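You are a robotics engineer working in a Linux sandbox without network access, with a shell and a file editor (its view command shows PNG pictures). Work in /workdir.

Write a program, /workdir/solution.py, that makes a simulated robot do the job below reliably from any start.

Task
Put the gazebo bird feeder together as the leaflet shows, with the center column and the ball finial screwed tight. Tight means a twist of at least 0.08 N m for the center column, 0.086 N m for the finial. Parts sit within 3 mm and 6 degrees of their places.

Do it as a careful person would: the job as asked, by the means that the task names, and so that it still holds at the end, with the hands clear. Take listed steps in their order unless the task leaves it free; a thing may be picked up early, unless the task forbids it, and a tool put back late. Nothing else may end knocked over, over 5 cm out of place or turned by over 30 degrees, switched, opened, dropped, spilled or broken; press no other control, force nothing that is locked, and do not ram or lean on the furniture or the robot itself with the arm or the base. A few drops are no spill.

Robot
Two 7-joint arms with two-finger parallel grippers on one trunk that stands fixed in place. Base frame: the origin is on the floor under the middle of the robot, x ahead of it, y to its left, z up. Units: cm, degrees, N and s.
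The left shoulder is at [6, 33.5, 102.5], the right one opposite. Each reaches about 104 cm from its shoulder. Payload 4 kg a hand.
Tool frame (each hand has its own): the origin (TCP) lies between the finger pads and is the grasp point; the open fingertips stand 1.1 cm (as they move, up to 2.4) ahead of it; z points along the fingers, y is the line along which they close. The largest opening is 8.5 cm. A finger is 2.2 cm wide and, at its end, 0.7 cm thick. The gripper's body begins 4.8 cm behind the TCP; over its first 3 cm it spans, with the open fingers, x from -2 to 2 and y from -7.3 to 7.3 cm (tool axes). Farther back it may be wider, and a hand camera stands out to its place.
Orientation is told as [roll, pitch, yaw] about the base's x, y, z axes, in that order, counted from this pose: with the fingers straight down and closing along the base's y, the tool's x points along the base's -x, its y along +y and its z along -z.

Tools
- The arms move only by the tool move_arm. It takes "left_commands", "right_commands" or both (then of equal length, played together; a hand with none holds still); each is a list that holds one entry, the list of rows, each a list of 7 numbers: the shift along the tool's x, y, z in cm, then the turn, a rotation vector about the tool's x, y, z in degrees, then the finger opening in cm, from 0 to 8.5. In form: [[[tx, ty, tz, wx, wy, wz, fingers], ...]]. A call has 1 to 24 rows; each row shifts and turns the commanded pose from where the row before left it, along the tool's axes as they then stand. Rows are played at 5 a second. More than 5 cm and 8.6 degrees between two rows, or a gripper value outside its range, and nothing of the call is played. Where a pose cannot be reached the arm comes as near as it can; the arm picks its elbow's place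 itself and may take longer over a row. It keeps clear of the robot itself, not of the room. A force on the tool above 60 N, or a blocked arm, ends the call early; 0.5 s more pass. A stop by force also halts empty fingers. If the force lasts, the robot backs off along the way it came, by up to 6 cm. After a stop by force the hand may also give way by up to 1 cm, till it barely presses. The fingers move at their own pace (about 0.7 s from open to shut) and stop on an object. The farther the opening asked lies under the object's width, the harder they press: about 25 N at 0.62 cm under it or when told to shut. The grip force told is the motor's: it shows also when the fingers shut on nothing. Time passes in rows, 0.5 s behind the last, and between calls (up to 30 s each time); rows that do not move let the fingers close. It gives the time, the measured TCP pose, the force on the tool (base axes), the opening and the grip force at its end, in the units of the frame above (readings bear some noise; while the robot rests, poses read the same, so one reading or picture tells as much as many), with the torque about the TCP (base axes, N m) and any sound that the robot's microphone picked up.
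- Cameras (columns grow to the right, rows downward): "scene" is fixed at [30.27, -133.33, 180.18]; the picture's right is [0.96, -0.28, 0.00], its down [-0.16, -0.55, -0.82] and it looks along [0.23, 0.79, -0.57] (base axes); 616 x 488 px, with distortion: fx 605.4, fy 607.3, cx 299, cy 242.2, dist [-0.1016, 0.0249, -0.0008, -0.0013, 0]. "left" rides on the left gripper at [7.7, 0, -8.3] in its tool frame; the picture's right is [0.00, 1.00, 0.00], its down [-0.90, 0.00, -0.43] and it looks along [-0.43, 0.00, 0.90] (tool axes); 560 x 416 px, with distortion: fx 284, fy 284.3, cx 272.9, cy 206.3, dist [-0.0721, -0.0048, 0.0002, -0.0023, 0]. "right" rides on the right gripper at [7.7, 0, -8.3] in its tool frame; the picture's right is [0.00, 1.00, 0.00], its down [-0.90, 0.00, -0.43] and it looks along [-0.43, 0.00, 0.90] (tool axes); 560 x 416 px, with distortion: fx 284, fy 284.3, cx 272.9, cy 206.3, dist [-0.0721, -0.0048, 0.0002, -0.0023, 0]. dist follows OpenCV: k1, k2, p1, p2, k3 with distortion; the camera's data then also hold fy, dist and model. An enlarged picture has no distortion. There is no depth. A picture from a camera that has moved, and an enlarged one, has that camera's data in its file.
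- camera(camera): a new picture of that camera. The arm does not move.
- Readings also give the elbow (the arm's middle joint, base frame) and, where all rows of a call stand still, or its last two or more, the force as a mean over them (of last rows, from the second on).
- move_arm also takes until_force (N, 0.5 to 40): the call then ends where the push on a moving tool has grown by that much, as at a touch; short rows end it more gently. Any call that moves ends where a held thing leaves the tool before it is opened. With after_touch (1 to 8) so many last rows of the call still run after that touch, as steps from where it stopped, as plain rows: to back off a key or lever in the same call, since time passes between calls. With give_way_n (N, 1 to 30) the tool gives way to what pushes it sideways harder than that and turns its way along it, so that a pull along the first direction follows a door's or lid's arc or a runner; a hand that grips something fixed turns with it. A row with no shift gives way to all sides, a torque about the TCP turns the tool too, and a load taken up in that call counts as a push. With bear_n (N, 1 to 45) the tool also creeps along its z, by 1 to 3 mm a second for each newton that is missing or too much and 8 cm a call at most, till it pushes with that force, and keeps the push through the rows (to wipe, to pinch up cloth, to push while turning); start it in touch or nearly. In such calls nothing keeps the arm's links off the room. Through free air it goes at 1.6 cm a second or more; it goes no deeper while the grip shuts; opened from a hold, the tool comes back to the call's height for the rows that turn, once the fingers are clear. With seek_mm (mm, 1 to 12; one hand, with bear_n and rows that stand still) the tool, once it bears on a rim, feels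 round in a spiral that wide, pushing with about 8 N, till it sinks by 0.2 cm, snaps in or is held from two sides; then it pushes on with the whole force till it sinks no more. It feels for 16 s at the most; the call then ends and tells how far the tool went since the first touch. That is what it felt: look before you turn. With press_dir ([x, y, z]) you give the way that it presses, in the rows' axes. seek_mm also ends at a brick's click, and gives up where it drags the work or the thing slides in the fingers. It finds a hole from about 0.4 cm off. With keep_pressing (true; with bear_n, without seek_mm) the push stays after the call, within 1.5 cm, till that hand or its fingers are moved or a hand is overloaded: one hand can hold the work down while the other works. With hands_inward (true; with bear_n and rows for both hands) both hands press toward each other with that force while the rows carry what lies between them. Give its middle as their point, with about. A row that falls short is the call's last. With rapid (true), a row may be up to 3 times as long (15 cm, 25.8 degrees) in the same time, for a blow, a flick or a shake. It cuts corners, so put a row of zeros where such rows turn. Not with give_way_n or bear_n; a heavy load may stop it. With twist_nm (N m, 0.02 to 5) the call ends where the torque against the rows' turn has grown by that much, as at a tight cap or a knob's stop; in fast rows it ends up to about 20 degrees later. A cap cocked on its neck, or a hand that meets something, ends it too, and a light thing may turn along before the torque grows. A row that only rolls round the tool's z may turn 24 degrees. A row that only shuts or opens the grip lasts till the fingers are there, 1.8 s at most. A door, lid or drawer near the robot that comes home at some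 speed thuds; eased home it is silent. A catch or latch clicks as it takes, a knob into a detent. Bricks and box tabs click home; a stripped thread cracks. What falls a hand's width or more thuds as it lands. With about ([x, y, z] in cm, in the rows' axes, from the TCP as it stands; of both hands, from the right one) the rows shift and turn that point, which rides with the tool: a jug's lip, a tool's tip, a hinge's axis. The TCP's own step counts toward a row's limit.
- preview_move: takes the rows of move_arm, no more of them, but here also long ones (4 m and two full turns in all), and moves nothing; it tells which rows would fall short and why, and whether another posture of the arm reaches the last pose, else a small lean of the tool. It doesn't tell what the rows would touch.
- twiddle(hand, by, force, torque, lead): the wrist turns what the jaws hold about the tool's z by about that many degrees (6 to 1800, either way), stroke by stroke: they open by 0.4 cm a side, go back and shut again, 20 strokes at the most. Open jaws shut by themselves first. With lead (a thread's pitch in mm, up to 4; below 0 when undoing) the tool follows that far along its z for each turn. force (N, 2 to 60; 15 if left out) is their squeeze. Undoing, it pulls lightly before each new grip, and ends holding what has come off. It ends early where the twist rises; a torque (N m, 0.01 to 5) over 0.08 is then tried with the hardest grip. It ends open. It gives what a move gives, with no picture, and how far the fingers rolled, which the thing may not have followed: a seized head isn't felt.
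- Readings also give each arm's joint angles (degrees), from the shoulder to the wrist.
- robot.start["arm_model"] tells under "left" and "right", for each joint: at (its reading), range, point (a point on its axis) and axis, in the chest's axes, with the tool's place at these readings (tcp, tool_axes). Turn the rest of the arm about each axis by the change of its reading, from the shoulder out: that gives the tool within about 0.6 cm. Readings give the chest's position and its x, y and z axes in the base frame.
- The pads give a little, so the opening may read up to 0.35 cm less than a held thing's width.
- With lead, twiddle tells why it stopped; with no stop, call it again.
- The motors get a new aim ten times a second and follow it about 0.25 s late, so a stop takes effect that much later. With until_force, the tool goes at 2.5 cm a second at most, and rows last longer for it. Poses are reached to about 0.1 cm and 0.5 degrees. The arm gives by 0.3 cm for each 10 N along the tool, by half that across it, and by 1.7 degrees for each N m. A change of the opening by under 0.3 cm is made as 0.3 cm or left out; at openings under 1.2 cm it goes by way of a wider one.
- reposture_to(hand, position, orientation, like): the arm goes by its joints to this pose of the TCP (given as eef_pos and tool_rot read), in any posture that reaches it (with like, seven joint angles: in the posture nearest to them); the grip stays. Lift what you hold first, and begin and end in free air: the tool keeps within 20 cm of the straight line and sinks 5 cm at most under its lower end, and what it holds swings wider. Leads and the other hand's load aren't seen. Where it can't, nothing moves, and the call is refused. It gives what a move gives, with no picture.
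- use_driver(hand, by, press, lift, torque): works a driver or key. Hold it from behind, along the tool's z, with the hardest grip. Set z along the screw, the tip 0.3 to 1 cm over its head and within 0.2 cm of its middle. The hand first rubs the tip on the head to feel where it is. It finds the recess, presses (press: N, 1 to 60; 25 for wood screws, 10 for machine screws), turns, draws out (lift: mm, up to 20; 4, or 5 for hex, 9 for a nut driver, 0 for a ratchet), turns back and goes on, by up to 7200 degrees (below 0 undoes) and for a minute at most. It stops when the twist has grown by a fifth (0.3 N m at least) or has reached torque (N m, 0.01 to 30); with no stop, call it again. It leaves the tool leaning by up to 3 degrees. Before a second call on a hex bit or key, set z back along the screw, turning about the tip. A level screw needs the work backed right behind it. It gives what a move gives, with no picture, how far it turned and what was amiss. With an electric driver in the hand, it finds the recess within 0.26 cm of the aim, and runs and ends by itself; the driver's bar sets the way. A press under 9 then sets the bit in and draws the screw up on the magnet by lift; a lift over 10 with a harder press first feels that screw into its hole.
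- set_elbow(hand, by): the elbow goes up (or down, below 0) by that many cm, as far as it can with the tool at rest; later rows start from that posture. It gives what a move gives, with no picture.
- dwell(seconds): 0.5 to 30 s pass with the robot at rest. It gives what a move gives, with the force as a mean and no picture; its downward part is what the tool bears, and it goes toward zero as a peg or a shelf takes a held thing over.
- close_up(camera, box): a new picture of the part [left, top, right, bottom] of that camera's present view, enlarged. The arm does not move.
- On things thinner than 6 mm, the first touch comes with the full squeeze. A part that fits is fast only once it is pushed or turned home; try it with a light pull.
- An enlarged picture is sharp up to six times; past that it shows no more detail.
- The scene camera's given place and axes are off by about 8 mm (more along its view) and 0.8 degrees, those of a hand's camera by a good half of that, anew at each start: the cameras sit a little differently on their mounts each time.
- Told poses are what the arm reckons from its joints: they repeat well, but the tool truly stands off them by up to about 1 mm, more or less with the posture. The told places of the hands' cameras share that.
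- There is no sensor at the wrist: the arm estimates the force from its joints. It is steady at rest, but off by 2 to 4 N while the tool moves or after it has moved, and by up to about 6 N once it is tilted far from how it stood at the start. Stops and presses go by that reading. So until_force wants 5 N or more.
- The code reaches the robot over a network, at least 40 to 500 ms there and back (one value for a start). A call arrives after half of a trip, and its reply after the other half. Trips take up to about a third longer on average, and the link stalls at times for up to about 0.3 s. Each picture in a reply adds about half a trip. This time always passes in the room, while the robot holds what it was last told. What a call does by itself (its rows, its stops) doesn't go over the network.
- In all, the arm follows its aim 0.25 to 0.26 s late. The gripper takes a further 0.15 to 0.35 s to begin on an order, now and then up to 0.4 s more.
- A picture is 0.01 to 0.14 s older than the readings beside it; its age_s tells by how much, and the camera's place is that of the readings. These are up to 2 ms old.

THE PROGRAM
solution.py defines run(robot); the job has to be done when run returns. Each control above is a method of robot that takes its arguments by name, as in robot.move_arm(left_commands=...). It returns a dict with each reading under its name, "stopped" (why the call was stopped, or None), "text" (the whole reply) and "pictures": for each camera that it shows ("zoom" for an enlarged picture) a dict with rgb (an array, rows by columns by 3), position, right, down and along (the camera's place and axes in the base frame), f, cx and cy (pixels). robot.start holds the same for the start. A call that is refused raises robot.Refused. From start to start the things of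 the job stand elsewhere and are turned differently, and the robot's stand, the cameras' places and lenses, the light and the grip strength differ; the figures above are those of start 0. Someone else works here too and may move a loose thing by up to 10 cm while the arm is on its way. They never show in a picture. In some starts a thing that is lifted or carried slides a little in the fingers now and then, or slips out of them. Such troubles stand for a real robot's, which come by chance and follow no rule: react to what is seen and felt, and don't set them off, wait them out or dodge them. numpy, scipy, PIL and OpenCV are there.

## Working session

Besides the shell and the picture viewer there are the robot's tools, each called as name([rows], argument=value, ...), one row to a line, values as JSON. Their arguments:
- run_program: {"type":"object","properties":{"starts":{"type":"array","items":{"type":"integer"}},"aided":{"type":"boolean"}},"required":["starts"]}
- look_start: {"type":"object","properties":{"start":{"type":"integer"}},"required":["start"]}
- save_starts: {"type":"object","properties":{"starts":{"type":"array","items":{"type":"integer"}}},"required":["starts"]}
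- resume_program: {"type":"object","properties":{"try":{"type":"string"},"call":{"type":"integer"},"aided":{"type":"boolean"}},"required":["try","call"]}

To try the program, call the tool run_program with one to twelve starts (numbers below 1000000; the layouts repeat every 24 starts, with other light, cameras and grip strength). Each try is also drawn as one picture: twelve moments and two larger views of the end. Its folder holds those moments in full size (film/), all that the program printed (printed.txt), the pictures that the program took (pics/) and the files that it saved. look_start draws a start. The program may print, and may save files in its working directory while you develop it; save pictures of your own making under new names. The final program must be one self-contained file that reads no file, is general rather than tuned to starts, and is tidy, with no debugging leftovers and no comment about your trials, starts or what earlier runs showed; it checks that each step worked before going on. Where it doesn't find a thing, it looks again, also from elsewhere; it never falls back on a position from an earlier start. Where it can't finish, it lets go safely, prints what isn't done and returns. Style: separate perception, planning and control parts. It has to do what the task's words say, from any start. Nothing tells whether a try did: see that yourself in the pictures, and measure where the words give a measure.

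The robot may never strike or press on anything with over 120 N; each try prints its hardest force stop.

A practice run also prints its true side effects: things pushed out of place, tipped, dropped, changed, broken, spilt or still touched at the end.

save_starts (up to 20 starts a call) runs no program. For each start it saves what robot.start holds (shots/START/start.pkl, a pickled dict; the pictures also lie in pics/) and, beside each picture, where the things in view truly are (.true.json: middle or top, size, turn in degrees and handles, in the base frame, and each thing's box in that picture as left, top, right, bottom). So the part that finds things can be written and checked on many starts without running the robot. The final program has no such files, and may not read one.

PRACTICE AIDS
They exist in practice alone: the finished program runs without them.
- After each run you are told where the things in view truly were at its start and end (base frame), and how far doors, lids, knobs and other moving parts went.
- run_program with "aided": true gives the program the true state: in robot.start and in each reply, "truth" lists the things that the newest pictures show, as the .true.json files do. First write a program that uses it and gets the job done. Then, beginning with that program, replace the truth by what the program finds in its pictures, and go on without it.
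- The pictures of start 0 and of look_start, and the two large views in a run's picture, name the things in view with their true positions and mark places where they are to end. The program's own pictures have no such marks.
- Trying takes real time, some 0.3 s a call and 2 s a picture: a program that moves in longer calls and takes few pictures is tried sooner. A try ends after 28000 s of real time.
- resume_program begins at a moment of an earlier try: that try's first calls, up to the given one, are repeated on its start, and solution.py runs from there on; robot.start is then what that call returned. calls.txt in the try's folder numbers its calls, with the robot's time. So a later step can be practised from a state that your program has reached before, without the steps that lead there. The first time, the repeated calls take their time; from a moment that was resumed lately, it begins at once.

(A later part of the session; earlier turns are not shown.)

```bash
cd /workdir && cat src/20_perception.py
```

```text
# ======================================================================================================
# Perception: colours tell roughly where a thing lies, its edges tell exactly
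# ======================================================================================================

CELL = 0.5
TABLE_GRID = np.moveaxis(np.mgrid[42:108:CELL, -70:70:CELL, TABLE:TABLE + 1][..., 0], 0, -1)
WORK_AREA = TABLE_GRID[12:-12:4, 8:-8:4].reshape(-1, 3)
VIEW_DOUBT = np.array([0.04, 0.04, 0.04, 0.04, 0.04, 0.04])
MOUNT_DOUBT = np.array([0.3, 0.3, 0.8, 0.5, 0.5, 0.5])
EDGE_WAYS = 8
DARK = 40


class View:
    """An enlarged picture with its camera's place, and the robot's hands as they stood."""

    def __init__(self, picture, side, mounts, hands):
        u, _, vt = np.linalg.svd(np.array([picture["right"], picture["down"], picture["along"]]).T)
        self.told = Frame(picture["position"], u @ vt)
        self.side, self.mounts, self.hands = side, mounts, hands
        self.correct(mounts[side])
        self.focal, self.centre = picture["f"], np.array([picture["cx"], picture["cy"]])
        self.rgb = cv2.GaussianBlur(np.asarray(picture["rgb"], np.float32), (0, 0), 0.9)
        self.size = np.array(self.rgb.shape[1::-1])
        self.slopes = np.gradient(np.log(self.rgb + DARK), axis=(1, 0))
        self.grain = max(float(np.median(length(np.hypot(*self.slopes)))), 0.004)
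        self.edge_maps = {}

    def correct(self, correction):
        self.correction, self.camera = correction, self.told * Frame.step(correction)

    def project(self, points):
        """Pixels of the points, and the cm that a pixel spans there."""
        local = self.camera.into(points)
        scale = np.maximum(local[..., 2], 1.0) / self.focal
        return local[..., :2] / scale[..., None] + self.centre, scale

    def shows(self, pixels):
        return ((pixels > 3) & (pixels < self.size - 4)).all(-1)

    def read(self, layers, pixels, layer=0):
        u, v = np.moveaxis(np.clip(pixels.round(), 0, self.size - 1).astype(int), -1, 0)
        return layers[layer, v, u]

    def edge_map(self, slack):
        """For each direction, how clearly an edge runs that way within so many pixels, from 0 to 255."""
        if 0 not in self.edge_maps:
            normals = heading(np.arange(EDGE_WAYS) * 180 / EDGE_WAYS + 90).astype(np.float32)
            across = np.array([length(self.slopes[0] * x + self.slopes[1] * y) for x, y, _ in normals])
            excess = np.maximum(across - 1.8 * np.roll(across, EDGE_WAYS // 2, 0) - self.grain, 0)
            self.edge_maps[0] = (255 * excess / (excess + 2 * self.grain)).round().astype(np.uint8)
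        if slack not in self.edge_maps:
            disc = cv2.getStructuringElement(cv2.MORPH_ELLIPSE, (2 * slack + 1, 2 * slack + 1))
            self.edge_maps[slack] = np.array([cv2.GaussianBlur(cv2.dilate(layer, disc), (0, 0), slack * 0.6)
                                              for layer in self.edge_maps[0]])
        return self.edge_maps[slack]

    def edginess(self, points, tangents, slack):
        """How clearly the picture has each of these edges, give or take slack cm."""
        pixels, scale = self.project(points)
        way = bearing(self.project(points + 0.05 * tangents)[0] - pixels) * EDGE_WAYS / 180
        layers = self.edge_map(int(min(slack / np.median(scale), 20)))
        return self.read(layers, pixels, way.round().astype(int) % EDGE_WAYS) / 255 * self.shows(pixels)

    def nearest_edges(self, points, tangents, reach):
        """For each model edge: the direction across it, how many cm off the picture's edge lies, and how surely."""
        pixels, scale = self.project(points)
        run = unit(self.project(points + 0.05 * tangents)[0] - pixels)
        across = run[:, ::-1] * (-1, 1)
        span = max(reach / np.median(scale), 2.0)
        steps = np.arange(-np.ceil(span) - 2, np.ceil(span) + 3)
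        grid = (pixels[:, None] + across[:, None] * steps[:, None]).astype(np.float32)
        profile = np.mean([cv2.remap(self.rgb, grid + (k * run[:, None]).astype(np.float32), None, cv2.INTER_CUBIC,
                                     borderMode=cv2.BORDER_REPLICATE) for k in (-1.5, 0, 1.5)], 0)
        slope = length(profile[:, 2:] - profile[:, :-2]) / 2
        before, peak, after, steps = slope[:, :-2], slope[:, 1:-1], slope[:, 2:], steps[2:-2]
        contrast = peak / (profile[:, 2:-2].mean(2) + DARK)
        strength = ((peak >= before) & (peak > after)) * np.clip(contrast / self.grain / 4 - 0.35, 0, 1)
        best = np.arange(len(points)), (strength * np.exp(-(steps / span) ** 2)).argmax(1)
        offset = steps[best[1]] + (before - after)[best] / np.minimum((before - 2 * peak + after)[best], -1e-9) / 2
        normal = np.c_[across, -(across * (pixels - self.centre)).sum(1) / self.focal] @ self.camera.R.T
        return normal, offset * scale, strength[best] * self.shows(pixels), np.hypot(0.04, 0.4 * scale)

    def sees(self, points, things):
        return self.shows(self.project(points)[0]) & in_sight(self.camera.p, points, self.hands + things)

    def edges_of(self, members, things):
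        """Points and directions of the members' edges that this view can show."""
        outlines = [(m.frame, *m.kind.shape.outline(m.frame.into(self.camera.p))) for m in members]
        points = np.vstack([frame.out(p[0]) for frame, p, _ in outlines])
        tangents = np.vstack([t[0] @ frame.R.T for frame, _, t in outlines])
        seen = self.sees(points, list({*things, *members}))
        seen &= length(np.cross(tangents, unit(points - self.camera.p))) > 0.25
        return points[seen], tangents[seen]

    def colours(self):
        """For each colour of the kit, how much each pixel has it. The table top is the standard."""
        spots = WORK_AREA[self.sees(WORK_AREA, [])]
        table = self.read(self.rgb[None], self.project(spots)[0]) if len(spots) > 20 else self.rgb.reshape(-1, 3)
        red, green, blue = np.moveaxis(np.log((self.rgb + 4) / (np.percentile(table, 40, 0) + 4)), -1, 0)

        def above(value, low, high):
            return np.clip((value - low) / (high - low), 0, 1)[None].astype(np.float16)

        warm, leafy = above(red - blue, 0.25, 0.5), above(green - np.maximum(red, blue), 0.05, 0.2)
        plain = (1 - warm) * (1 - leafy)
        return {"white": plain * above(green, 0.3, 0.7), "wood": warm * above(red, 0.0, 0.4), "green": leafy,
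                "brown": warm * above(-green, -0.4, 0.0),
                "glass": (1 - warm) * above(green - red, 0.02, 0.1) * above(blue - green, -0.2, -0.1)}

    def without(self, things):
        """A copy of the view in which the things' edges are rubbed out and their colours tell nothing."""
        points, tangents = self.edges_of(things, things)
        strokes = self.project(np.stack([points - 0.3 * tangents, points + 0.3 * tangents], 1))[0]
        kept = cv2.polylines(free_map(self, [])[0], strokes.round().astype(np.int32), False, 0, 3)
        rest = copy.copy(self)
        rest.edge_maps = {0: self.edge_map(0) * kept}
        rest.colours = {colour: np.where(free_map(self, [t for t in things if t.kind.colour == colour]), layer, 0.4)
                        for colour, layer in self.colours.items()}
        return rest


def in_sight(eye, points, things):
    """Which of the points none of the things hides from the eye."""
    seen = np.ones(len(points), bool)
    for thing in things:
        if seen.any():
            start = eye + 2.5 * unit(points[seen] - eye)
            margin = 0.15 if thing.kind.name == "hand" else -0.06
            seen[seen] = ~thing.kind.shape.hides(thing.frame.into(start), thing.frame.into(points[seen]), margin)
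    return seen


@dataclass
class Guess:
    """A thing whose placement is in doubt by so much: shifts along, and turns about, the axes."""
    thing: Thing
    axes: Frame
    doubt: tuple

    @staticmethod
    def resting(thing, shift, yaw):
        return Guess(thing, Frame(thing.middle), (shift, shift, 0.03, 0.01, 0.01, yaw))

    @staticmethod
    def held(thing, tool, slide, swing):
        """Between the pads a thing can slide and swing, and only a ball can roll as well."""
        roll = swing / 2 if thing.kind is FINIAL else 0.12
        return Guess(thing, tool * Frame(UP), (slide, 0.03, slide, roll, swing, roll))


def best_step(members, axes, doubt, views, things):
    """The step, within the doubt, that brings the members' edges into best agreement with the pictures."""
    edges = [(view, *view.edges_of(members, things)) for view in views]
    stride = 1 + sum(len(points) for _, points, _ in edges) // 300
    edges = [(view, points[::stride], tangents[::stride]) for view, points, tangents in edges if len(points)]
    best = np.zeros((1, 6))
    for spread in (1.0, 0.35, 0.12) if edges else ():
        trials = np.vstack([best, best[DICE.integers(len(best), size=700)] + DICE.normal(0, spread, (700, 6))])
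        motions = axes.motion(trials * doubt)
        slack = 0.3 * spread * max(doubt[:3])
        scores = np.hstack([view.edginess(motions.out(points), tangents @ motions.R.swapaxes(1, 2), slack)
                            for view, points, tangents in edges]).mean(1) - 0.004 * (trials ** 2).sum(1)
        best = trials[np.argsort(-scores)[:10]]
    return best[0] * doubt


def search(guess, views, things):
    """Move the guessed thing to the best place within its doubt."""
    guess.thing.move(guess.axes.motion(best_step(guess.thing.family, guess.axes, guess.doubt, views, things)))
    fit([guess], views, things, (0.25, 0.15, 0.1))


def fit(guesses, views, things, reaches=(0.3, 0.2, 0.12, 0.08), free_mounts=False):
    """Lay the guessed things' edges on those in the pictures by robust least squares.

    Each view's place is an unknown too and, with free_mounts, so is how each camera sits on its hand.
    """
    mounts = views[0].mounts
    sides = list(mounts) if free_mounts else []
    doubt = np.array([g.doubt for g in guesses] + [VIEW_DOUBT] * len(views) + [MOUNT_DOUBT] * len(sides))
    state = np.array([np.zeros(6)] * len(guesses) + [view.correction - mounts[view.side] for view in views]
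                     + [mounts[side] for side in sides])
    origins = [guess.thing.frame for guess in guesses]

    def effect(axes, points, normals):
        normals = normals @ axes.R
        return np.c_[normals, np.radians(np.cross(axes.into(points), normals))]

    for reach in reaches:
        rows = []
        for (i, guess), (j, view) in itertools.product(enumerate(guesses), enumerate(views, len(guesses))):
            points, tangents = view.edges_of(guess.thing.family, things)
            if len(points):
                normals, *match = view.nearest_edges(points, tangents, reach)
                effects = np.zeros((len(points),) + state.shape)
                effects[:, i] = effect(guess.axes, points, normals)
                effects[:, j] = -effect(view.camera, points, normals)
                if free_mounts:
                    effects[:, sides.index(view.side) - len(sides)] = effects[:, j]
                rows.append((effects.reshape(len(points), -1), *match))
        if not rows:
            return
        effects, offsets, strength, noise = (np.concatenate(column) for column in zip(*rows))
        change = np.zeros(state.size)
        for tolerance in (reach, reach / 2, reach / 4):
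            weights = strength / noise ** 2 / (1 + ((offsets - effects @ change) / np.maximum(tolerance, noise)) ** 2) ** 2
            change = np.linalg.solve(effects.T * weights @ effects + np.diag(doubt.ravel() ** -2.0),
                                     effects.T @ (weights * offsets) - (state / doubt ** 2).ravel())
        state = state + change.reshape(state.shape)
        mounts.update(zip(sides, state[len(guesses) + len(views):]))
        for guess, origin, step in zip(guesses, origins, state):
            guess.thing.move_to(guess.axes.motion(step) * origin)
        for view, step in zip(views, state[len(guesses):]):
            view.correct(mounts[view.side] + step)


def support(members, views, things):
    """The share of the members' edges that the pictures bear out, and how many edge points could be seen."""
    found = []
    for view in views:
        points, tangents = view.edges_of(members, things)
        if len(points):
            _, offsets, strength, noise = view.nearest_edges(points, tangents, 0.1)
            found += list((abs(offsets) < 2.2 * noise) & (strength > 0.15) & (view.edginess(points, tangents, 0.1) > 0.1))
    return (np.mean(found) if found else 0.0), len(found)


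def colour_scores(model, placements, views, things):
    """How well the model, placed each way and over each cell of the table, covers its colours and leaves none around."""
    masks = [free_map(view, things) for view in views]

    @functools.cache
    def layer(colour, height):
        total = count = 0
        for view, mask in zip(views, masks):
            pixels = view.project(TABLE_GRID + UP * height)[0]
            free = view.shows(pixels) * view.read(mask, pixels).astype(np.float32)
            total, count = total + view.read(view.colours[colour], pixels) * free, count + free
        return np.pad(total / (count + 0.3), 50).astype(np.float32)

    skin = model.kind.shape.skin
    outward = unit(skin - skin.mean(0))
    fringe = np.vstack([skin + 1.5 * outward, skin - 1.5 * outward])
    heights = placements[0].out(fringe)[:, 2] - placements[0].out(skin)[:, 2].min()
    probes = [(fringe[(model.kind.shape.distance(fringe) > 0.8) & (abs(heights - 1) < 1.5)], model.kind.colour, -0.7)]
    colours = sorted({member.kind.colour for member in model.family})
    for colour in colours:
        points = np.vstack([m.skin * 0.9 + m.middle * 0.1 if m is model else m.skin * 0.4 + m.middle * 0.6
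                            for m in model.family if m.kind.colour == colour])
        probes.append((model.frame.into(points), colour, 1 / len(colours)))
    scores = np.zeros((len(placements),) + TABLE_GRID.shape[:2], np.float32)
    for points, colour, weight in probes:
        for score, placed in zip(scores, placements.out(DICE.permutation(points)[:90])):
            for i, j, height in (placed / (CELL, CELL, 1) + (50, 50, 0)).round().astype(int):
                score += weight / len(placed) * layer(colour, height)[i:i + len(score), j:j + score.shape[1]]
    return scores.reshape(len(placements), -1)


def free_map(view, things):
    """Marks the pixels that neither the hands nor the known things cover."""
    free = np.ones(view.size[::-1], np.uint8)
    for thing in view.hands + things:
        for piece in thing.kind.shape.pieces:
            pixels, scale = view.project(thing.frame.out(piece.points))
            if scale.min() * view.focal > 1.5:
                cv2.fillConvexPoly(free, cv2.convexHull(pixels.round().astype(np.int32)), 0)
    return free[None]


def edge_score(kind, frames, views, slack):
    total = count = 0
    for view in views:
        points, tangents = kind.shape.outline(frames.into(view.camera.p))
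        chosen = DICE.permutation(points.shape[1])[:80]
        points, tangents = frames.out(points[:, chosen]), tangents[:, chosen] @ frames.R.swapaxes(1, 2)
        total = total + view.edginess(points, tangents, slack).mean(1)
        count = count + view.shows(view.project(points)[0]).mean(1)
    return total / (count + 0.3)


def find(thing, views, things):
    """Look all over the table for the thing. Puts it at the likeliest place and gives its support there."""
    kind, findings = thing.kind, []
    widest = max(thing.family, key=lambda member: length(member.kind.shape.corners[:, :2]).max())
    seat = thing.frame.inverse() * widest.frame
    for rest in kind.rests:
        yaws = np.arange(0, 360, 7.5) if thing.riders else rest_yaws(kind, rest, 7.5)
        placements = spin(yaws) * centred(kind, rest)
        colours = colour_scores(widest, placements * seat, views, things)
        way, cell = top = np.unravel_index(np.argsort(-colours, None)[:1500], colours.shape)
        places, colours = TABLE_GRID.reshape(-1, 3)[cell], colours[top]
        frames = placements[way].shifted(places)
        scores = colours + edge_score(widest.kind, frames * seat, views, 0.4)
        for _ in range(4):
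            i = scores.argmax()
            thing.move_to(frames[i])
            for view in views:
                view.correct(view.mounts[view.side])
            search(Guess.resting(thing, 0.6, 5), views, things)
            share, count = support(thing.family, views, things)
            findings.append((share * count / (count + 20) + colours[i], thing.frame))
            scores[(length(places - places[i]) < 2.5) & (abs(wrap(way - way[i], len(yaws))) < 3)] = -np.inf
    frame = max(findings, key=lambda finding: finding[0])[1]
    return best_of(thing, frame * spin(np.arange(0, 360, kind.period if thing.riders else 360)), views, things)


@functools.cache
def colour_probes(kind):
    """Points just under a part's surface, and as many a little off it."""
    skin = kind.shape.skin
    chosen = DICE.permutation(skin)[:30]
    under = np.array([skin[length(skin - point) < 1.7].mean(0) for point in chosen])
    return np.vstack([under, chosen + 1.2 * unit(chosen - under)])


def likeness(kind, frames, start, views, things, slack):
    """How likely a part that fell from the start lies each way: by colour, edges, free room and nearness."""
    probes, total, count = frames.out(colour_probes(kind)), 0, 0
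    for view in views:
        pixels = view.project(probes)[0]
        shown = view.shows(pixels).astype(np.float32)
        total, count = total + view.read(view.colours[kind.colour], pixels) * shown, count + shown
    (within, around), points = np.split(total / (count + 0.5), 2, 1), np.split(probes, 2, 1)[0]
    buried = points[..., 2] < TABLE
    for thing in things:
        close = (abs(points - thing.middle) < np.ptp(thing.skin, axis=0) / 2).all(-1)
        buried[close] |= thing.kind.shape.distance(thing.frame.into(points[close])) < 0
    colour = (within * ~buried).mean(1) - 0.7 * around.mean(1)
    way = length((points - start.p)[..., :2]).min(1)
    return colour + 2.5 * edge_score(kind, frames, views, slack) - (way / 25) ** 2 + frames.z @ start.z / 10


def tumble(kind, start, shift, swing, views, things):
    """The likeliest placement of a part that fell from the start, straying and turning by about so much."""
    middle, count = Frame(kind.shape.skin.mean(0)), 5000
    agility = np.repeat([1, np.degrees(1.5 / length(middle.into(kind.shape.skin)).max())], 3)
    frames = start * middle.motion(DICE.normal(0, np.repeat([shift, swing], 3), (count, 6)))
    heights = max(headroom(kind.shape, start), 3) * DICE.uniform(0, 1, count) ** 2
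    frames = frames.shifted(along(UP, heights - headroom(kind.shape, frames)))
    for spread, kept in np.geomspace((min(swing / 15, 1.2), 200), (0.1, 10), 9):
        best = frames[np.argsort(-likeness(kind, frames, start, views, things, 0.08 + 0.3 * spread))[:int(kept)]]
        changes = middle.motion(DICE.normal(0, spread * DICE.uniform(0.2, 1.5, (1200, 1)), (1200, 6)) * agility)
        frames = Frame.join([best, best[DICE.integers(len(best), size=1200)] * changes])
    return frames[0]


def find_fallen(thing, start, hints, views, things):
    """Look for a part that fell from the start: at the hinted places, and standing or leaning any way around it.

    Puts it at the likeliest place and gives its support there.
    """
    kind, leftovers, findings = thing.kind, [view.without(things) for view in views], []

    def weigh(bonus):
        share, count = support([thing], leftovers, things)
        share *= count / (count + 10)
        findings.append((bonus + 3 * share + likeness(kind, thing.frame[None], start, leftovers, things, 0.1)[0], thing.frame))

    middle = Frame(kind.shape.skin.mean(0) * UP)
    upsets = middle * Frame(R=turn(along(Y_AXIS, np.arange(0, 360, 90 if kind is RAILING else 180)))) * middle.inverse()
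    landings = [tumble(kind, start, *spread, leftovers, things) for spread in ((1.5, 5), (2, 25), (4, 120), (10, 120))]
    for frame in Frame.join([landing * upsets for landing in landings + [thing.frame]]):
        thing.move_to(frame)
        for doubt in ((0.3, 0.3, 0.8, 4, 4, 4), (0.15, 0.15, 0.4, 2, 2, 2)):
            search(Guess(thing, thing.frame * middle, doubt), leftovers, things)
        weigh(0)
    for frame in hints:
        thing.move_to(frame)
        confirm(thing, leftovers, things)
        weigh(0.25)
    thing.move_to(grounded(kind.shape, max(findings, key=lambda finding: finding[0])[1]))
    return best_of(thing, [thing.frame], views, things)


def calibrate(views):
    """Work out how the cameras sit on the hands, from the kit's larger things as they saw them from several sides."""
    for _ in range(2):
        found = []
        for thing in [Thing(kind, Frame()) for kind in (BASE, RING, ROOF, RAILING_RACK, POST_RACK)]:
            find(thing, views, families(found))
            found.append(thing)
        members = families(found)
        for view in views:
            view.correct(view.correction - best_step(members, view.camera, MOUNT_DOUBT, [view], members))
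        for reaches in ((0.6, 0.6, 0.4, 0.3), (0.5, 0.3, 0.2, 0.1, 0.1)):
            fit([Guess.resting(thing, 1, 5) for thing in found], views, members, reaches, free_mounts=True)


def track(guesses, views, things):
    """Update things from new views. Each comes with a narrow guess, and a wide one that counts if clearly better."""
    chosen = []
    for narrow, wide in guesses:
        thing, expected = narrow.thing, narrow.thing.frame
        fit([narrow], views, things)
        unmoved = support(thing.family, views, things)[0]
        search(wide, views, things)
        share, count = support(thing.family, views, things)
        moved = (share - unmoved) * count > 6 + 0.05 * count
        if not moved:
            thing.move_to(expected)
        chosen.append(wide if moved else narrow)
    fit(chosen, views, things)


def confirm(thing, views, things):
    """The support for the thing's being where it is thought to be."""
    fit([Guess.resting(thing, 0.15, 1)], views, things)
    return support(thing.family, views, things)


def best_of(thing, frames, views, things):
    """Put the thing at the one of these places that the pictures bear out best, and give its support there."""
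    findings = []
    for frame in frames:
        thing.move_to(frame)
        share, count = confirm(thing, views, things)
        findings.append((share * count / (count + 5), thing.frame))
    share, frame = max(findings, key=lambda finding: finding[0])
    thing.move_to(frame)
    return share
```

```bash
cd /workdir && cat src/40_control.py dev/tail.py
```

```text
# ======================================================================================================
# Control
# ======================================================================================================

READING_ZERO = np.diag([-1.0, 1.0, -1.0])
PICTURE_SIZE = np.array([560, 416])
LENS_FOCAL, LENS_CENTRE, LENS_BEND = 284.0, (272.9, 206.3), -0.072
WIDE_BOX = (30, 0, 530, 330)
SQUEEZE = 1.0


class Mishap(Exception):
    """Something did not go as planned, so that the robot has to look again before it goes on."""


class Rig:
    """The robot with its latest readings."""

    def __init__(self, robot):
        self.robot, self.reading = robot, dict(robot.start)
        self.mounts = {side: np.zeros(6) for side in SIDES}
        self.arms = {side: Arm(self, side) for side in SIDES}

    def call(self, control, **arguments):
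        """Use one of the robot's controls. What the hands hold is taken to move with them."""
        before = [(arm, arm.tool) for arm in self.arms.values() if arm.load]
        try:
            reply = getattr(self.robot, control)(**arguments)
        except self.robot.Refused as refusal:
            raise Mishap(f"{control} was refused: {refusal}") from refusal
        self.reading.update(reply)
        for arm, tool in before:
            arm.load.move(arm.tool * tool.inverse())
        return reply


class Arm:
    """One arm with its gripper and camera."""

    def __init__(self, rig, side):
        self.rig, self.side = rig, side
        self.opening = min(self.width, 8.5)
        self.load = self.grasp = None

    def reading(self, name):
        return np.array(self.rig.reading[f"{self.side}_{name}"], float)

    @property
    def other(self):
        return next(arm for arm in self.rig.arms.values() if arm is not self)

    @property
    def tool(self):
        axes = Rotation.from_euler("xyz", self.reading("tool_rot"), degrees=True).as_matrix() @ READING_ZERO
        return Frame(self.reading("eef_pos"), axes)

    @property
    def width(self):
        return float(self.reading("grip_width"))

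    @property
    def hand(self):
        return Thing(hand_kind(round(min(self.width, 8.5), 1)), self.tool)

    @property
    def limbs(self):
        return limbs(self.side, self.tool, self.reading("elbow"))

    @property
    def load_guesses(self):
        """That the load sits in the fingers as it did, and that it has slid."""
        return Guess.held(self.load, self.tool, 0.06, 0.6), Guess.held(self.load, self.tool, 0.5, 6)

    def look(self, points=None):
        """A view of the points, or a wide one. Gives None where they lie outside the camera's field."""
        frame = WIDE_BOX
        if points is not None:
            local = (self.tool * CAMERA_ON_TOOL).into(points)
            rays = local[:, :2] / np.maximum(local[:, 2:], 0.55 * length(local[:, :2])[:, None])
            pixels = rays * (1 + LENS_BEND * length(rays)[:, None] ** 2) * LENS_FOCAL + LENS_CENTRE
            pixels = pixels[((pixels > 0) & (pixels < PICTURE_SIZE)).all(1)]
            if len(pixels) < 10:
                return None
            middle, half = (pixels.min(0) + pixels.max(0)) / 2, np.maximum(np.ptp(pixels, axis=0) / 2 + 8, 36)
            frame = (*np.maximum(middle - half, 0), *np.minimum(middle + half, PICTURE_SIZE))
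        reply = self.rig.call("close_up", camera=self.side, box=[int(edge) for edge in frame])
        return View(reply["pictures"]["zoom"], self.side, self.rig.mounts, [self.hand, self.other.hand])

    def play(self, tools, **stops):
        """Move as from the first of the tool placements through the others. Gives why it was stopped, or None."""
        steps = tools[:-1].inverse() * tools[1:]
        rows = np.c_[steps.p, turn_of(steps.R), np.full(len(steps), self.opening)]
        for chunk in np.array_split(rows, -(-len(rows) // 24)):
            reply = self.rig.call("move_arm", **{f"{self.side}_commands": [chunk.tolist()]}, **stops)
            self.check_load()
            if reply["stopped"]:
                return reply["stopped"]
        return None

    def check_load(self):
        if self.load and self.width < self.grasp.width - 0.45:
            name, self.load = self.load.kind.name, None
            raise Mishap(f"the {name} slipped out of the fingers")

    def glide(self, goal, pace=3.5, **stops):
        """Move straight to the goal, at most pace cm a row, starting and ending gently."""
        start = self.tool
        rows = max(length(goal.p - start.p) / pace, length(turn_of(goal.R @ start.R.T)) / min(8.0, 4 * pace))
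        ramp = [] if stops or rows < 1 else [0.3, 0.7]
        shares = np.cumsum([0.0] + ramp + [1.0] * int(np.ceil(max(rows - len(ramp), 0.1))) + ramp[::-1])
        return self.play(between(start, goal, shares / shares[-1]), **stops)

    def feel(self, goal, force=10, pace=0.5):
        """Move straight to the goal until something resists. Tells whether the hand got there."""
        self.glide(goal, pace, until_force=force)
        return length(self.tool.p - goal.p) < 0.35

    def travel(self, goal, things):
        """Go to the goal by a way that is clear of the things and of the other hand."""
        things = [thing for thing in things if thing is not self.load] + [self.other.hand]
        for _ in range(3):
            if effort(self.tool, goal) < 1.0:
                return
            bodies = [(hand_kind(round(min(max(self.width, self.opening), 8.5), 1)).shape, Frame())]
            if self.load:
                bodies.append((self.load.kind.shape, self.tool.inverse() * self.load.frame))
            route = plan_route(self.side, self.tool, goal, bodies, things, self.other.limbs)
            if route is None:
                raise Mishap(f"the {self.side} hand has no clear way")
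            for corner in route:
                if self.glide(corner):
                    raise Mishap(f"the {self.side} hand was stopped on its way")
                if effort(self.tool, corner) > 1.5:
                    self.rise()
                    self.reposture(self.tool)
                    break
        if effort(self.tool, goal) > 1.5:
            raise Mishap(f"the {self.side} hand fell short")

    def rise(self):
        """Go straight up, above everything on the table if the arm reaches that high."""
        tools = self.tool.shifted(along(UP, np.arange(parked(self.side).p[2] - self.tool.p[2], 0, -2)))
        tools = tools[posture(self.side, tools)[1] < 70]
        if len(tools):
            self.glide(tools[0], 2.0)

    def reposture(self, goal):
        angles = Rotation.from_matrix(goal.R @ READING_ZERO).as_euler("xyz", degrees=True)
        self.rig.call("reposture_to", hand=self.side, position=goal.p.tolist(), orientation=angles.tolist(),
                      like=posture(self.side, goal)[0].tolist())

    def raise_elbow(self):
        if abs(self.reading("joint angles")[2]) > 20:
            self.rig.call("set_elbow", hand=self.side, by=30)

    def park(self, things):
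        self.travel(parked(self.side), things)
        if not self.load:
            self.set_fingers(8.5)
        self.raise_elbow()
        if abs(self.reading("joint angles") - posture(self.side, self.tool)[0]).max() > 45:
            self.reposture(parked(self.side))

    def set_fingers(self, opening):
        if opening != self.opening or abs(self.width - opening) > 0.3:
            self.opening = opening
            self.play(spin(np.zeros(2)))

    def close_in(self, goal, grasp):
        """Bring the open fingers around a part, the last bit in short moves that make up for the arm's lag."""
        self.grasp = grasp
        for short in (2.5, 0.6, 0):
            station = goal * Frame(UP * -short)
            if not (self.feel(station) or self.feel(station)):
                raise Mishap(f"the {self.side} hand's fingers met something")

    def grip(self):
        """Close on a part and tell whether it is there, as wide as it should be."""
        width = self.grasp.width
        self.set_fingers(round(width - SQUEEZE, 2) if width > 2 else 0.0)
        return -0.45 < self.width - width < 0.3

    def let_go(self):
        self.load = None
        self.set_fingers(self.grasp.opening)

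    def leave(self):
        """Let go, and draw the hand back along its fingers."""
        self.let_go()
        self.glide(self.tool * STAND_OFF, 1.2)
        self.grasp = None

    def wind(self, axis, hold, sweep, strokes):
        """Turn what stands between the fingers clockwise about the upright axis, stroke by stroke, bearing down on it.

        Gives the mean torque about that axis at the ends of the strokes.
        """
        forth, torques = axis * spin(np.linspace(0, -sweep, int(sweep / 7.5) + 1)) * hold, []
        for _ in range(strokes):
            self.play(Frame.join([self.tool, forth[::-1]]))
            if length(self.tool.p - forth[0].p) > 0.2:
                self.glide(forth[0])
            ready = effort(self.tool, forth[0]) < 1.5 and self.grip()
            if not ready or self.play(Frame.join([forth[0], forth[1:].shifted(UP * -0.2)])):
                raise Mishap("a stroke of the screwing failed")
            torques.append(self.reading("wrist_torque")[2])
            self.let_go()
        return np.mean(torques)




# ---- dev hooks ----
import pickle, time, traceback
np.set_printoptions(precision=2,suppress=True,linewidth=220)
LOG=open('log.txt','w'); DEV={'n':0,'truth':[],'t0':time.time(),'views':[]}
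TRUE={'base':'feeder base','eave ring':'eave ring','roof':'shingle roof','seed tube':'seed tube','post':'gazebo post','railing':'gazebo railing'}
def log(*a): print(*a,file=LOG); LOG.flush()
def ang(f):
    a,r,p=Rotation.from_matrix(f.R@FINGERS_DOWN).as_euler('ZXY',degrees=True); return f'{a:.0f}/{-p:.1f}/{r:.1f}'
def err(t):
    c=[x for x in DEV['truth'] if x['name']==TRUE.get(t.kind.name)]
    if not c: return ''
    m=t.frame.p+t.frame.z*t.kind.shape.corners[:,2].max()/2
    x=min(c,key=lambda x:length(np.array(x['centre'])-m)); return f"ERR {m-x['centre']} yaw {wrap(t.frame.yaw-x['yaw'],t.kind.period) if t.kind.period else 0:.1f} truetilt {x['tilt']}"
def desc(t): return f'{t.kind.name} {t.frame.p} yaw {t.frame.yaw:.1f} lean {np.degrees(t.frame.z[:2]).round(1)}'
def pack(t): return (t.kind.name,np.array(t.frame.p),np.array(t.frame.R),[pack(r) for r in t.riders])
_call=Rig.call
def call(self,control,**k):
    r=_call(self,control,**k); DEV['n']+=1
    side=k.get('hand') or k.get('camera') or ('left' if 'left_commands' in k else 'right')
    if control=='close_up':
        if r.get('truth'):
            names={t['name'] for t in r['truth']}; DEV['truth']=(DEV['truth'] if DEV.get('last')=='close_up' else [])+r['truth']
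        p=dict(r['pictures']['zoom']); p['rgb']=cv2.imencode('.png',p['rgb'])[1]
        pickle.dump(dict(pic=p,side=side,reading={a:b for a,b in self.reading.items() if a.startswith(('left_','right_'))},mounts=dict(self.mounts),truth=r.get('truth'),world=[pack(t) for t in DEV['job'].loose]),open('v%04d.pkl'%DEV['n'],'wb'))
        log(DEV['n'],'   look',side[0],r['pictures']['zoom']['f'])
    else:
        a=self.arms[side]; extra=[x[:60] for x in r if not x.startswith(('left_','right_','chest')) and x not in('text','truth','pictures','time','stopped') and 'joints allow' not in x and not x.startswith('stopped')]; extra=[(x,str(r.get(x))[:80]) for x in extra]
        rows=k.get(side+'_commands')
        log(DEV['n'],'  ',side[0],f'{len(rows[0])}r' if rows else control,a.tool.p,ang(a.tool),'F',a.reading('contact_force').round(0),'Tz',a.reading('wrist_torque')[2],'g',a.width,round(float(a.reading('grip_force'))),'q',a.reading('joint angles').round().astype(int),'t',r.get('time'),(r['stopped'] or '')[:110].replace('the force on the tool changed by as much as was asked','FORCE').split('; the comm')[0],extra or '')
    DEV['last']=control
    return r
Rig.call=call
_track=track
def track(guesses,views,things):
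    before=[g[0].thing.frame for g in guesses]; out=_track(guesses,views,things)
    for g,b in zip(guesses,before):
        t=g[0].thing; log('  track',desc(t),'moved',t.frame.p-b.p,turn_of(t.frame.R@b.R.T).round(1),'sup',[('%.2f/%d'%support(t.family,[v],things)) for v in views],err(t))
    return out
def traced(cls,name):
    f=getattr(cls,name)
    def g(self,*a,**k):
        txt=[]
        for x in a:
            if isinstance(x,Transfer): txt.append(f'{x.side} {desc(x.part)} pick {ang(x.pick)} place {x.place.p} {ang(x.place)} cost {x.cost:.1f}')
            if isinstance(x,Step): txt.append(x.kind.name)
            if isinstance(x,Thing): txt.append(desc(x))
        if name=='fit_part': txt.append(self.step.kind.name)
        log('#',name,*txt,'| call',DEV['n'],'real %.0f'%(time.time()-DEV['t0']))
        if name in('fit_part','screw','make_room','recover'):
            pickle.dump(dict(world=[pack(t) for t in self.loose],missing=[pack(t) for t in self.missing],part=next((i for i,t in enumerate(families(self.loose+self.missing)) if t is self.part),None),origin=self.origin is not None and (np.array(self.origin.p),np.array(self.origin.R)),setbacks=self.setbacks,arms={s:(a.opening,a.load is not None,next(((k.name,i) for k,gs in GRASPS.items() for i,x in enumerate(gs) if x is a.grasp),None)) for s,a in self.arms.items()},mounts=self.arms['left'].rig.mounts,steps=[next(i for i,s in enumerate(STEPS) if s is x) for x in self.steps]),open('s%04d.pkl'%DEV['n'],'wb'))
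        out=f(self,*a,**k)
        if name=='inspect': o=self.seat.inverse()*self.part.frame; log('  INSPECT',self.part.kind.name,o.p.round(3).tolist(),turn_of(o.R).round(1))
        return out
    setattr(cls,name,g)
for n in ('survey','make_room','take','insert','screw','fit_part','set_aside','put_down','recover','take_stock','inspect'):
    if hasattr(Job,n): traced(Job,n)
_mi=Mishap.__init__
def mi(self,*a):
    _mi(self,*a); log('!!! MISHAP',*a,'| call',DEV['n']); k=('m',len(DEV['job'].steps)); DEV[k]=DEV.get(k,0)+1
    if DEV[k]>3: raise RuntimeError('dev abort')
_seated=Job.seated
def seated(self):
    out=_seated(self)
    if any(a.load for a in self.arms.values()): o=self.seat.inverse()*self.part.frame; log('  TRY',self.part.kind.name,o.p,wrap(o.yaw,60).round(1),np.degrees(o.z[:2]).round(1),out)
    return out
Job.seated=seated
Mishap.__init__=mi
def restore(job,state):
    K={k.name:k for k in (BASE,COLUMN,TUBE,RAILING,POST,RING,ROOF,FINIAL,RAILING_RACK,POST_RACK)}
    def un(x):
        t=Thing(K[x[0]],Frame(x[1],x[2])); t.riders=[un(r) for r in x[3]]; return t
    job.loose=[un(x) for x in state['world']]; job.arms['left'].rig.mounts.update(state['mounts']); job.steps=[STEPS[i] for i in state['steps']]
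    job.missing=[un(x) for x in state['missing']]; every=families(job.loose+job.missing); job.base=next(t for t in every if t.kind is BASE)
    job.part=None if state['part'] is None else every[state['part']]; job.origin=Frame(*state['origin']) if state['origin'] else None; job.setbacks=state['setbacks']
    for s,(o,l,g) in state['arms'].items():
        a=job.arms[s]; a.opening=o; a.load=job.part if l else None; a.grasp=g and GRASPS[K[g[0]]][g[1]]
_find=find
def find(thing,views,things):
    out=_find(thing,views,things); log('  find',desc(thing),out,err(thing)); return out
_ff=find_fallen
def find_fallen(thing,*a):
    DEV['quiet']=1; out=_ff(thing,*a); DEV['quiet']=0; log('  fallen',desc(thing),'tilt %.0f sup %.2f'%(arccos(thing.frame.z[2]),out),err(thing),'| call',DEV['n']); return out
_confirm=confirm
def confirm(thing,views,things):
    out=_confirm(thing,views,things); DEV.get('quiet') or log('  confirm',desc(thing),'%.2f/%d'%out,err(thing)); return out
RESUME=None
def run(robot):
    job=DEV['job']=Job(robot)
    try:
        if RESUME: RESUME(job)
        else: job.run()
    except Exception:
        log(traceback.format_exc()); print(traceback.format_exc()[-400:])
    log('end real %.0f'%(time.time()-DEV['t0']))
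```

```bash
cd /workdir && cat src/00_head.py src/10_kit.py
```

```text
"""Assembles the gazebo bird feeder: column, seed tube, railings, posts, eave ring, roof, finial.

The file has six parts: geometry, the kit's shapes, perception, planning, control, and the job.
Lengths are in cm, angles in degrees, forces in N, all in the robot's base frame unless told otherwise.
"""
import contextlib
import copy
import functools
import itertools
from dataclasses import dataclass

import cv2
import numpy as np
from scipy.optimize import linear_sum_assignment
from scipy.sparse.csgraph import dijkstra
from scipy.spatial import ConvexHull
from scipy.spatial.transform import Rotation

# ======================================================================================================
# Geometry
# ======================================================================================================

X_AXIS, Y_AXIS, UP = np.eye(3)
FINGERS_DOWN = np.diag([1.0, -1.0, -1.0])
DICE = np.random.default_rng(0)


def length(v):
    return np.linalg.norm(v, axis=-1)


def unit(v):
    return v / np.maximum(length(v), 1e-12)[..., None]


def heading(degrees):
    """Level unit vector(s) at that angle from the x axis."""
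    a = np.radians(degrees)
    return np.stack([np.cos(a), np.sin(a), np.zeros_like(a)], -1)


def bearing(v):
    return np.degrees(np.arctan2(v[..., 1], v[..., 0]))


def arccos(x):
    return np.degrees(np.arccos(np.clip(x, -1, 1)))


def wrap(angle, period=360.0):
    return (angle + period / 2) % period - period / 2


def along(axis, amounts):
    return np.multiply.outer(amounts, axis)


def turn(rotvec):
    """Rotation matrices of rotation vectors given in degrees."""
    rotvec = np.array(rotvec, float)
    return Rotation.from_rotvec(rotvec.reshape(-1, 3), degrees=True).as_matrix().reshape(rotvec.shape + (3,))


def turn_of(matrix):
    return Rotation.from_matrix(np.array(matrix)).as_rotvec(degrees=True)


class Frame:
    """A rigid placement, or an array of them: origin p, and axes as the columns of R."""

    def __init__(self, p=(0, 0, 0), R=np.eye(3)):
        p, R = np.asarray(p, float), np.asarray(R, float)
        count = np.broadcast_shapes(p.shape[:-1], R.shape[:-2])
        self.p, self.R = np.broadcast_to(p, count + (3,)), np.broadcast_to(R, count + (3, 3))

    @staticmethod
    def upright(p, yaw=0.0):
        return Frame(p, turn(along(UP, yaw)))

    @staticmethod
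    def step(six):
        """The placement reached by a shift and a rotation vector."""
        return Frame(six[..., :3], turn(six[..., 3:]))

    @staticmethod
    def join(frames):
        return Frame(np.concatenate([f.p.reshape(-1, 3) for f in frames]),
                     np.concatenate([f.R.reshape(-1, 3, 3) for f in frames]))

    def __len__(self):
        return len(self.p)

    def __getitem__(self, index):
        return Frame(self.p[index], self.R[index])

    def __mul__(self, other):
        return Frame(self.p + (self.R @ other.p[..., None])[..., 0], self.R @ other.R)

    def inverse(self):
        return Frame(R=self.R.swapaxes(-1, -2)) * Frame(-self.p)

    def out(self, points):
        """Rows of points, given in this frame, in the outer frame."""
        return points @ self.R.swapaxes(-1, -2) + self.p[..., None, :]

    def into(self, points):
        return (points - self.p[..., None, :]) @ self.R

    def shifted(self, shift):
        return Frame(self.p + shift, self.R)

    def motion(self, six):
        """The motion of the outer frame's points that a step in this frame's axes makes."""
        return self * Frame.step(six) * self.inverse()

    @property
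    def z(self):
        return self.R[..., 2]

    @property
    def yaw(self):
        return bearing(self.R[..., 0])


def spin(degrees):
    return Frame(R=turn(along(UP, degrees)))


def tool_frame(p, azimuth, tilt=0.0, roll=0.0):
    """Tool placement with the camera on the azimuth's side and the fingers tilted toward that side."""
    return Frame(p, turn(along(UP, azimuth)) @ turn(along(X_AXIS, roll)) @ turn(along(-Y_AXIS, tilt)) @ FINGERS_DOWN)


class Shape:
    """A body made of convex pieces, with the edges and outlines that a camera can see of it."""

    EDGE_SPACING = 0.5

    def __init__(self):
        self.pieces = []
        self.corners = np.zeros((0, 3))
        self.creases = np.zeros((0, 2, 3))
        self.rounds = np.zeros((0, 3))
        self.balls = []

    def solid(self, corners):
        self.pieces.append(ConvexHull(corners))
        self.corners = np.vstack([self.corners, corners])
        return self

    def line(self, a, b):
        count = max(1, int(length(b - a) / self.EDGE_SPACING))
        points = a + along(b - a, (np.arange(count) + 0.5) / count)
        self.creases = np.vstack([self.creases, [(p, unit(b - a)) for p in points]])
        return self

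    def loop(self, corners):
        for a, b in zip(corners, np.roll(corners, 1, 0)):
            self.line(a, b)
        return self

    def circle(self, centre, radius):
        angles = np.linspace(0, 360, max(8, int(2 * np.pi * radius / self.EDGE_SPACING)), endpoint=False)
        self.creases = np.vstack([self.creases, np.stack([centre + radius * heading(angles), heading(angles + 90)], 1)])
        return self

    def prism(self, bottom, top):
        for a, b in zip(bottom, top):
            self.line(a, b)
        return self.loop(bottom).loop(top).solid(np.vstack([bottom, top]))

    def cone(self, r0, z0, r1, z1):
        count = max(2, int((z1 - z0) / self.EDGE_SPACING * 1.5))
        t = (np.arange(count) + 0.5) / count
        rounds = np.stack([r0 + (r1 - r0) * t, z0 + (z1 - z0) * t, np.full(count, (r1 - r0) / (z1 - z0))], 1)
        self.rounds = np.vstack([self.rounds, rounds])
        return self.solid(np.vstack([polygon(r0, z0, 12), polygon(r1, z1, 12)]))

    def ball(self, radius, z):
        self.balls.append((radius, z))
        latitudes = np.radians([-67, -22, 22, 67])
        return self.solid(np.vstack([polygon(radius * np.cos(a), z + radius * np.sin(a), 8) for a in latitudes]))

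    def planes(self):
        """The pieces' face equations as one array: face, piece, coefficient."""
        faces = [np.unique(piece.equations.round(4), axis=0) for piece in self.pieces]
        most = max(map(len, faces))
        return np.stack([np.resize(f, (most, 4)) for f in faces], 1).astype(np.float32)

    def skin(self):
        """Points all over the surface, about 1 cm apart."""
        points = [self.corners, self.creases[:, 0]]
        for piece in self.pieces:
            for triangle in piece.points[piece.simplices]:
                n = int(length(triangle - np.roll(triangle, 1, 0)).max() / 0.7) + 1
                shares = [(i, j, n - i - j) for i in range(n + 1) for j in range(n + 1 - i)]
                points.append(np.array(shares) / n @ triangle)
        points = np.vstack(points)
        return points[np.unique((points / 0.9).round(), axis=0, return_index=True)[1]]

    def over_faces(self, points):
        return self.planes[..., :3] @ points.reshape(-1, 3).T.astype(np.float32) + self.planes[..., 3:]

    def distance(self, points):
        """How far the points lie outside, at least; below 0 inside."""
        return self.over_faces(points).max(0).min(0).reshape(points.shape[:-1])

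    def hides(self, eye, points, margin):
        """Whether the body, grown by the margin, lies between the eye and each point."""
        a, b = self.over_faces(points) - margin, self.over_faces(eye) - margin
        crossing = a / np.where(a == b, 1e-9, a - b)
        enter = np.where(a > 0, np.where(b > 0, 2, crossing), 0).max(0)
        leave = np.where(b > 0, crossing, 1).min(0)
        return (enter < np.minimum(leave, 1)).any(0)

    def outline(self, eyes):
        """Points and directions of the edges, and of the round parts' outlines as each of the eyes sees them."""
        eyes = eyes.reshape(-1, 1, 3)
        points, tangents = ([np.broadcast_to(c, (len(eyes),) + c.shape)] for c in self.creases.swapaxes(0, 1))
        r, z, slope = self.rounds.T
        grazing = (r + slope * (eyes[..., 2] - z)) / np.maximum(length(eyes[..., :2]), 1e-6)
        for side in (1, -1):
            outward = heading(bearing(eyes) + side * arccos(grazing))
            points.append(outward * np.where(abs(grazing) < 1, r, 0)[..., None] + along(UP, z))
            tangents.append(unit(outward * slope[:, None] + UP))
        for radius, height in self.balls:
            sight = eyes - UP * height
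            u = unit(np.cross(sight, (0.6, 0.64, 0.48)))
            ring = heading(np.arange(0, 360, 12.0))
            outward = ring[:, :1] * u + ring[:, 1:2] * np.cross(unit(sight), u)
            near = (radius / length(sight))[..., None]
            points.append(UP * height + radius * (near * unit(sight) + np.sqrt(1 - near ** 2) * outward))
            tangents.append(np.cross(unit(sight), outward))
        return np.concatenate(points, 1), np.concatenate(tangents, 1)


def polygon(radius, z, sides=6):
    return radius * heading(np.arange(sides) * 360 / sides) + UP * z


def rectangle(x0, x1, y0, y1, z):
    return np.array([(x0, y0, z), (x1, y0, z), (x1, y1, z), (x0, y1, z)], float)


def box(x0, x1, y0, y1, z0, z1):
    return rectangle(x0, x1, y0, y1, z0), rectangle(x0, x1, y0, y1, z1)


# ======================================================================================================
# The kit's shapes. A part's origin is the middle of its foot; a hexagon has a corner on its x axis.
# ======================================================================================================

TABLE = 74.0
SIX_WAYS = np.arange(0.0, 360.0, 60.0)
FLOOR = 1.2
POST_SEATS = Frame(polygon(7.2, FLOOR))
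RAILING_SEATS = Frame.upright(6.235 * heading(SIX_WAYS + 30) + UP * FLOOR, SIX_WAYS + 120)


def base_shape():
    shape = Shape().prism(polygon(10, 0), polygon(10, FLOOR)).prism(polygon(9.4, FLOOR), polygon(9.4, 2.6))
    for hole, slot in zip(polygon(7.2, 2.6), RAILING_SEATS):
        shape.circle(hole, 0.85).loop(slot.out(rectangle(-2.36, 2.36, -0.51, 0.51, 2.6 - FLOOR)))
    return shape.circle(UP * 2.6, 2.89)


def column_shape():
    shape = Shape().cone(0.8, 0, 0.8, 18.8).cone(0.8, 18.8, 0.5, 19.3).cone(0.3, 19.3, 0.3, 20.7)
    for z, radius in ((0, 0.8), (18.8, 0.8), (19.3, 0.5), (19.3, 0.3), (20.75, 0.23)):
        shape.circle(UP * z, radius)
    return shape


def tube_shape():
    return Shape().cone(2.8, 0, 2.8, 9.6).circle(UP * 0, 2.8).circle(UP * 9.6, 2.8).circle(UP * 9.6, 2.5)


def railing_shape():
    shape = Shape().prism(*box(-2.3, 2.3, -0.45, 0.45, 0, 5.4))
    for x, y in itertools.product((-1.7, -1.3, -0.7, -0.3, 0.3, 0.7, 1.3, 1.7), (-0.45, 0.45)):
        shape.line(np.array([x, y, 2.05]), np.array([x, y, 4.7]))
    return shape


def post_shape():
    shape = Shape().cone(0.8, 0, 0.8, 9.6).cone(0.45, 9.6, 0.45, 10.3).cone(0.45, 10.3, 0.2, 10.8)
    return shape.circle(UP * 0, 0.8).circle(UP * 9.6, 0.8)


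def ring_shape():
    shape = Shape()
    rims = np.array([polygon(radius, z) for radius in (8.8, 5.6) for z in (0, 1.4)])
    for rim in rims:
        shape.loop(rim)
    for i, hole in enumerate(polygon(7.2, 1.4)):
        shape.solid(rims[:, [i - 1, i]].reshape(-1, 3)).circle(hole, 0.59)
    return shape


def roof_shape():
    shape = Shape().prism(polygon(10.8, 1.1), polygon(2.2, 7.4)).prism(polygon(2.2, 7.4), polygon(2.2, 9.4))
    shape.solid(np.vstack([polygon(10.7, 0.8), polygon(10.7, 1.1)])).solid(np.vstack([polygon(5.5, 0), polygon(5.5, 0.8)]))
    return shape.loop(polygon(1.0, 9.4))


def finial_shape():
    return Shape().cone(1.8, 0, 1.8, 0.4).cone(1.8, 0.4, 1.05, 1.35).cone(1.05, 1.35, 1.05, 1.8).ball(1.6, 3.1) \
        .circle(UP * 0, 1.8).circle(UP * 0.4, 1.8)


def lying(height, dip=0.0):
    """Placement over the table of a part on its side, with its top end dipping by that angle."""
    return Frame(UP * height, turn(X_AXIS * (90 + dip)))


@dataclass(eq=False)
class Kind:
    """A sort of thing: its looks, the turn about z that leaves it alike (0: any), and the ways it can rest."""
    name: str
    shape: Shape
    colour: str
    period: float
    rests: tuple = (Frame(),)
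    contents: tuple = ()


BASE = Kind("base", base_shape(), "white", 60)
COLUMN = Kind("center column", column_shape(), "brown", 0, (lying(0.8), Frame()))
TUBE = Kind("seed tube", tube_shape(), "glass", 0, (Frame(), lying(2.8)))
RAILING_ON_END = Frame((-2.7, 0, 2.3), turn(Y_AXIS * 90))
RAILING = Kind("railing", railing_shape(), "green", 180, (lying(0.45), Frame(), RAILING_ON_END))
POST = Kind("post", post_shape(), "white", 0, (lying(0.8), Frame()))
RING = Kind("eave ring", ring_shape(), "white", 60)
ROOF = Kind("roof", roof_shape(), "wood", 60)
FINIAL = Kind("finial", finial_shape(), "white", 0, (lying(1.83, 4.2), Frame()))
RAILING_RACK = Kind("railing rack", Shape().prism(*box(-9.7, 9.7, -4.1, 4.1, 0, 2.35)), "wood", 180, contents=tuple(
    (RAILING, Frame((x, y, 0.6))) for x in (-6.2, 0, 6.2) for y in (-2.2, 2.2)))
POST_RACK = Kind("post rack", Shape().prism(*box(-11.2, 6.85, -4.3, 4.3, 0, 2.3)), "wood", 360, contents=(
    (COLUMN, Frame((-8.95, 2.1, 0.6))), *((POST, Frame((x, y, 0.6))) for x in (-4.4, 0, 4.4) for y in (-2.1, 2.1))))


def centred(kind, rest):
    """The resting placement, shifted so that the thing's middle lies over the origin."""
    return rest.shifted(-rest.out(kind.shape.skin).mean(0) * (1, 1, 0))


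def rest_yaws(kind, rest, step):
    """The turns on the table in which a thing resting so looks different."""
    return np.arange(0, max(kind.period, 1) if rest.z[2] > 0.9 else 360, step)


def headroom(shape, frames):
    return frames.out(shape.corners)[..., 2].min(-1) - TABLE


def grounded(shape, frame):
    """The placement, put on the table if it is just over or under it."""
    gap = headroom(shape, frame)
    return frame.shifted(UP * -gap * (gap < 0.3))


def fingertip(opening):
    """How far the fingertips stand ahead of the TCP."""
    return np.interp(opening, (0, 3, 5.6, 8.5), (2.4, 2.3, 1.95, 1.1))


@functools.lru_cache(maxsize=None)
def hand_kind(opening):
    """The gripper with its camera and the wrist, in the tool frame."""
    tip, gap = fingertip(opening), opening / 2
    shape = Shape().cone(4.6, -36, 4.6, -20).cone(4.0, -20, 3.8, -9.7)
    shape.solid(np.vstack([rectangle(-1.6, 1.6, -1.7, 1.7, -4.8), rectangle(-1.6, 1.6, -5, 5, -9.7)]))
    blocks = [(-5.5, -3, -1.7, 1.7, -11.7, -7.8), (6.3, 10.1, -1.7, 1.7, -11.3, -7.8), (3, 7, -1, 1, -12.2, -9.5),
              (3.6, 8.7, -4.7, 4.7, -17, -13.3)]
    linkage = np.array([(1.2, gap, tip - 3.6), (1.2, gap + 1.35, tip - 3.6), (1.4, gap + 3.05, tip - 4.4),
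                        (1.5, 6.5 + 0.16 * gap, tip - 9), (1.5, 6, tip - 10.3), (1.95, 0.7 * gap + 1, tip - 5.6),
                        (1.95, 1, -8.5)])
    for side in (1, -1):
        blocks += [(-1.1, 1.1, side * gap, side * (gap + 0.75), tip - 0.6, tip),
                   (-1.1, 1.1, side * gap, side * (gap + 1.35), tip - 3.6, tip - 0.6)]
        shape.solid(np.vstack([linkage * (1, side, 1), linkage * (-1, side, 1)]))
    for block in blocks:
        shape.solid(np.vstack(box(*block)))
    return Kind("hand", shape, "black", 360)


class Thing:
    """A thing in the room. Those that sit in it are its riders and move with it."""

    def __init__(self, kind, frame):
        self.kind, self.frame = kind, frame
        self.riders = [Thing(content, frame * seat) for content, seat in kind.contents]

    @property
    def family(self):
        return [self] + self.riders

    @property
    def skin(self):
        return self.frame.out(self.kind.shape.skin)

    @property
    def middle(self):
        skin = self.skin
        return (skin.min(0) + skin.max(0)) / 2

    def move(self, motion):
        motion = Frame(motion.p, turn(turn_of(motion.R)))  # keeps rounding errors from building up
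        for thing in self.family:
            thing.frame = motion * thing.frame

    def move_to(self, frame):
        self.move(frame * self.frame.inverse())


def families(things):
    return [member for thing in things for member in thing.family]
```

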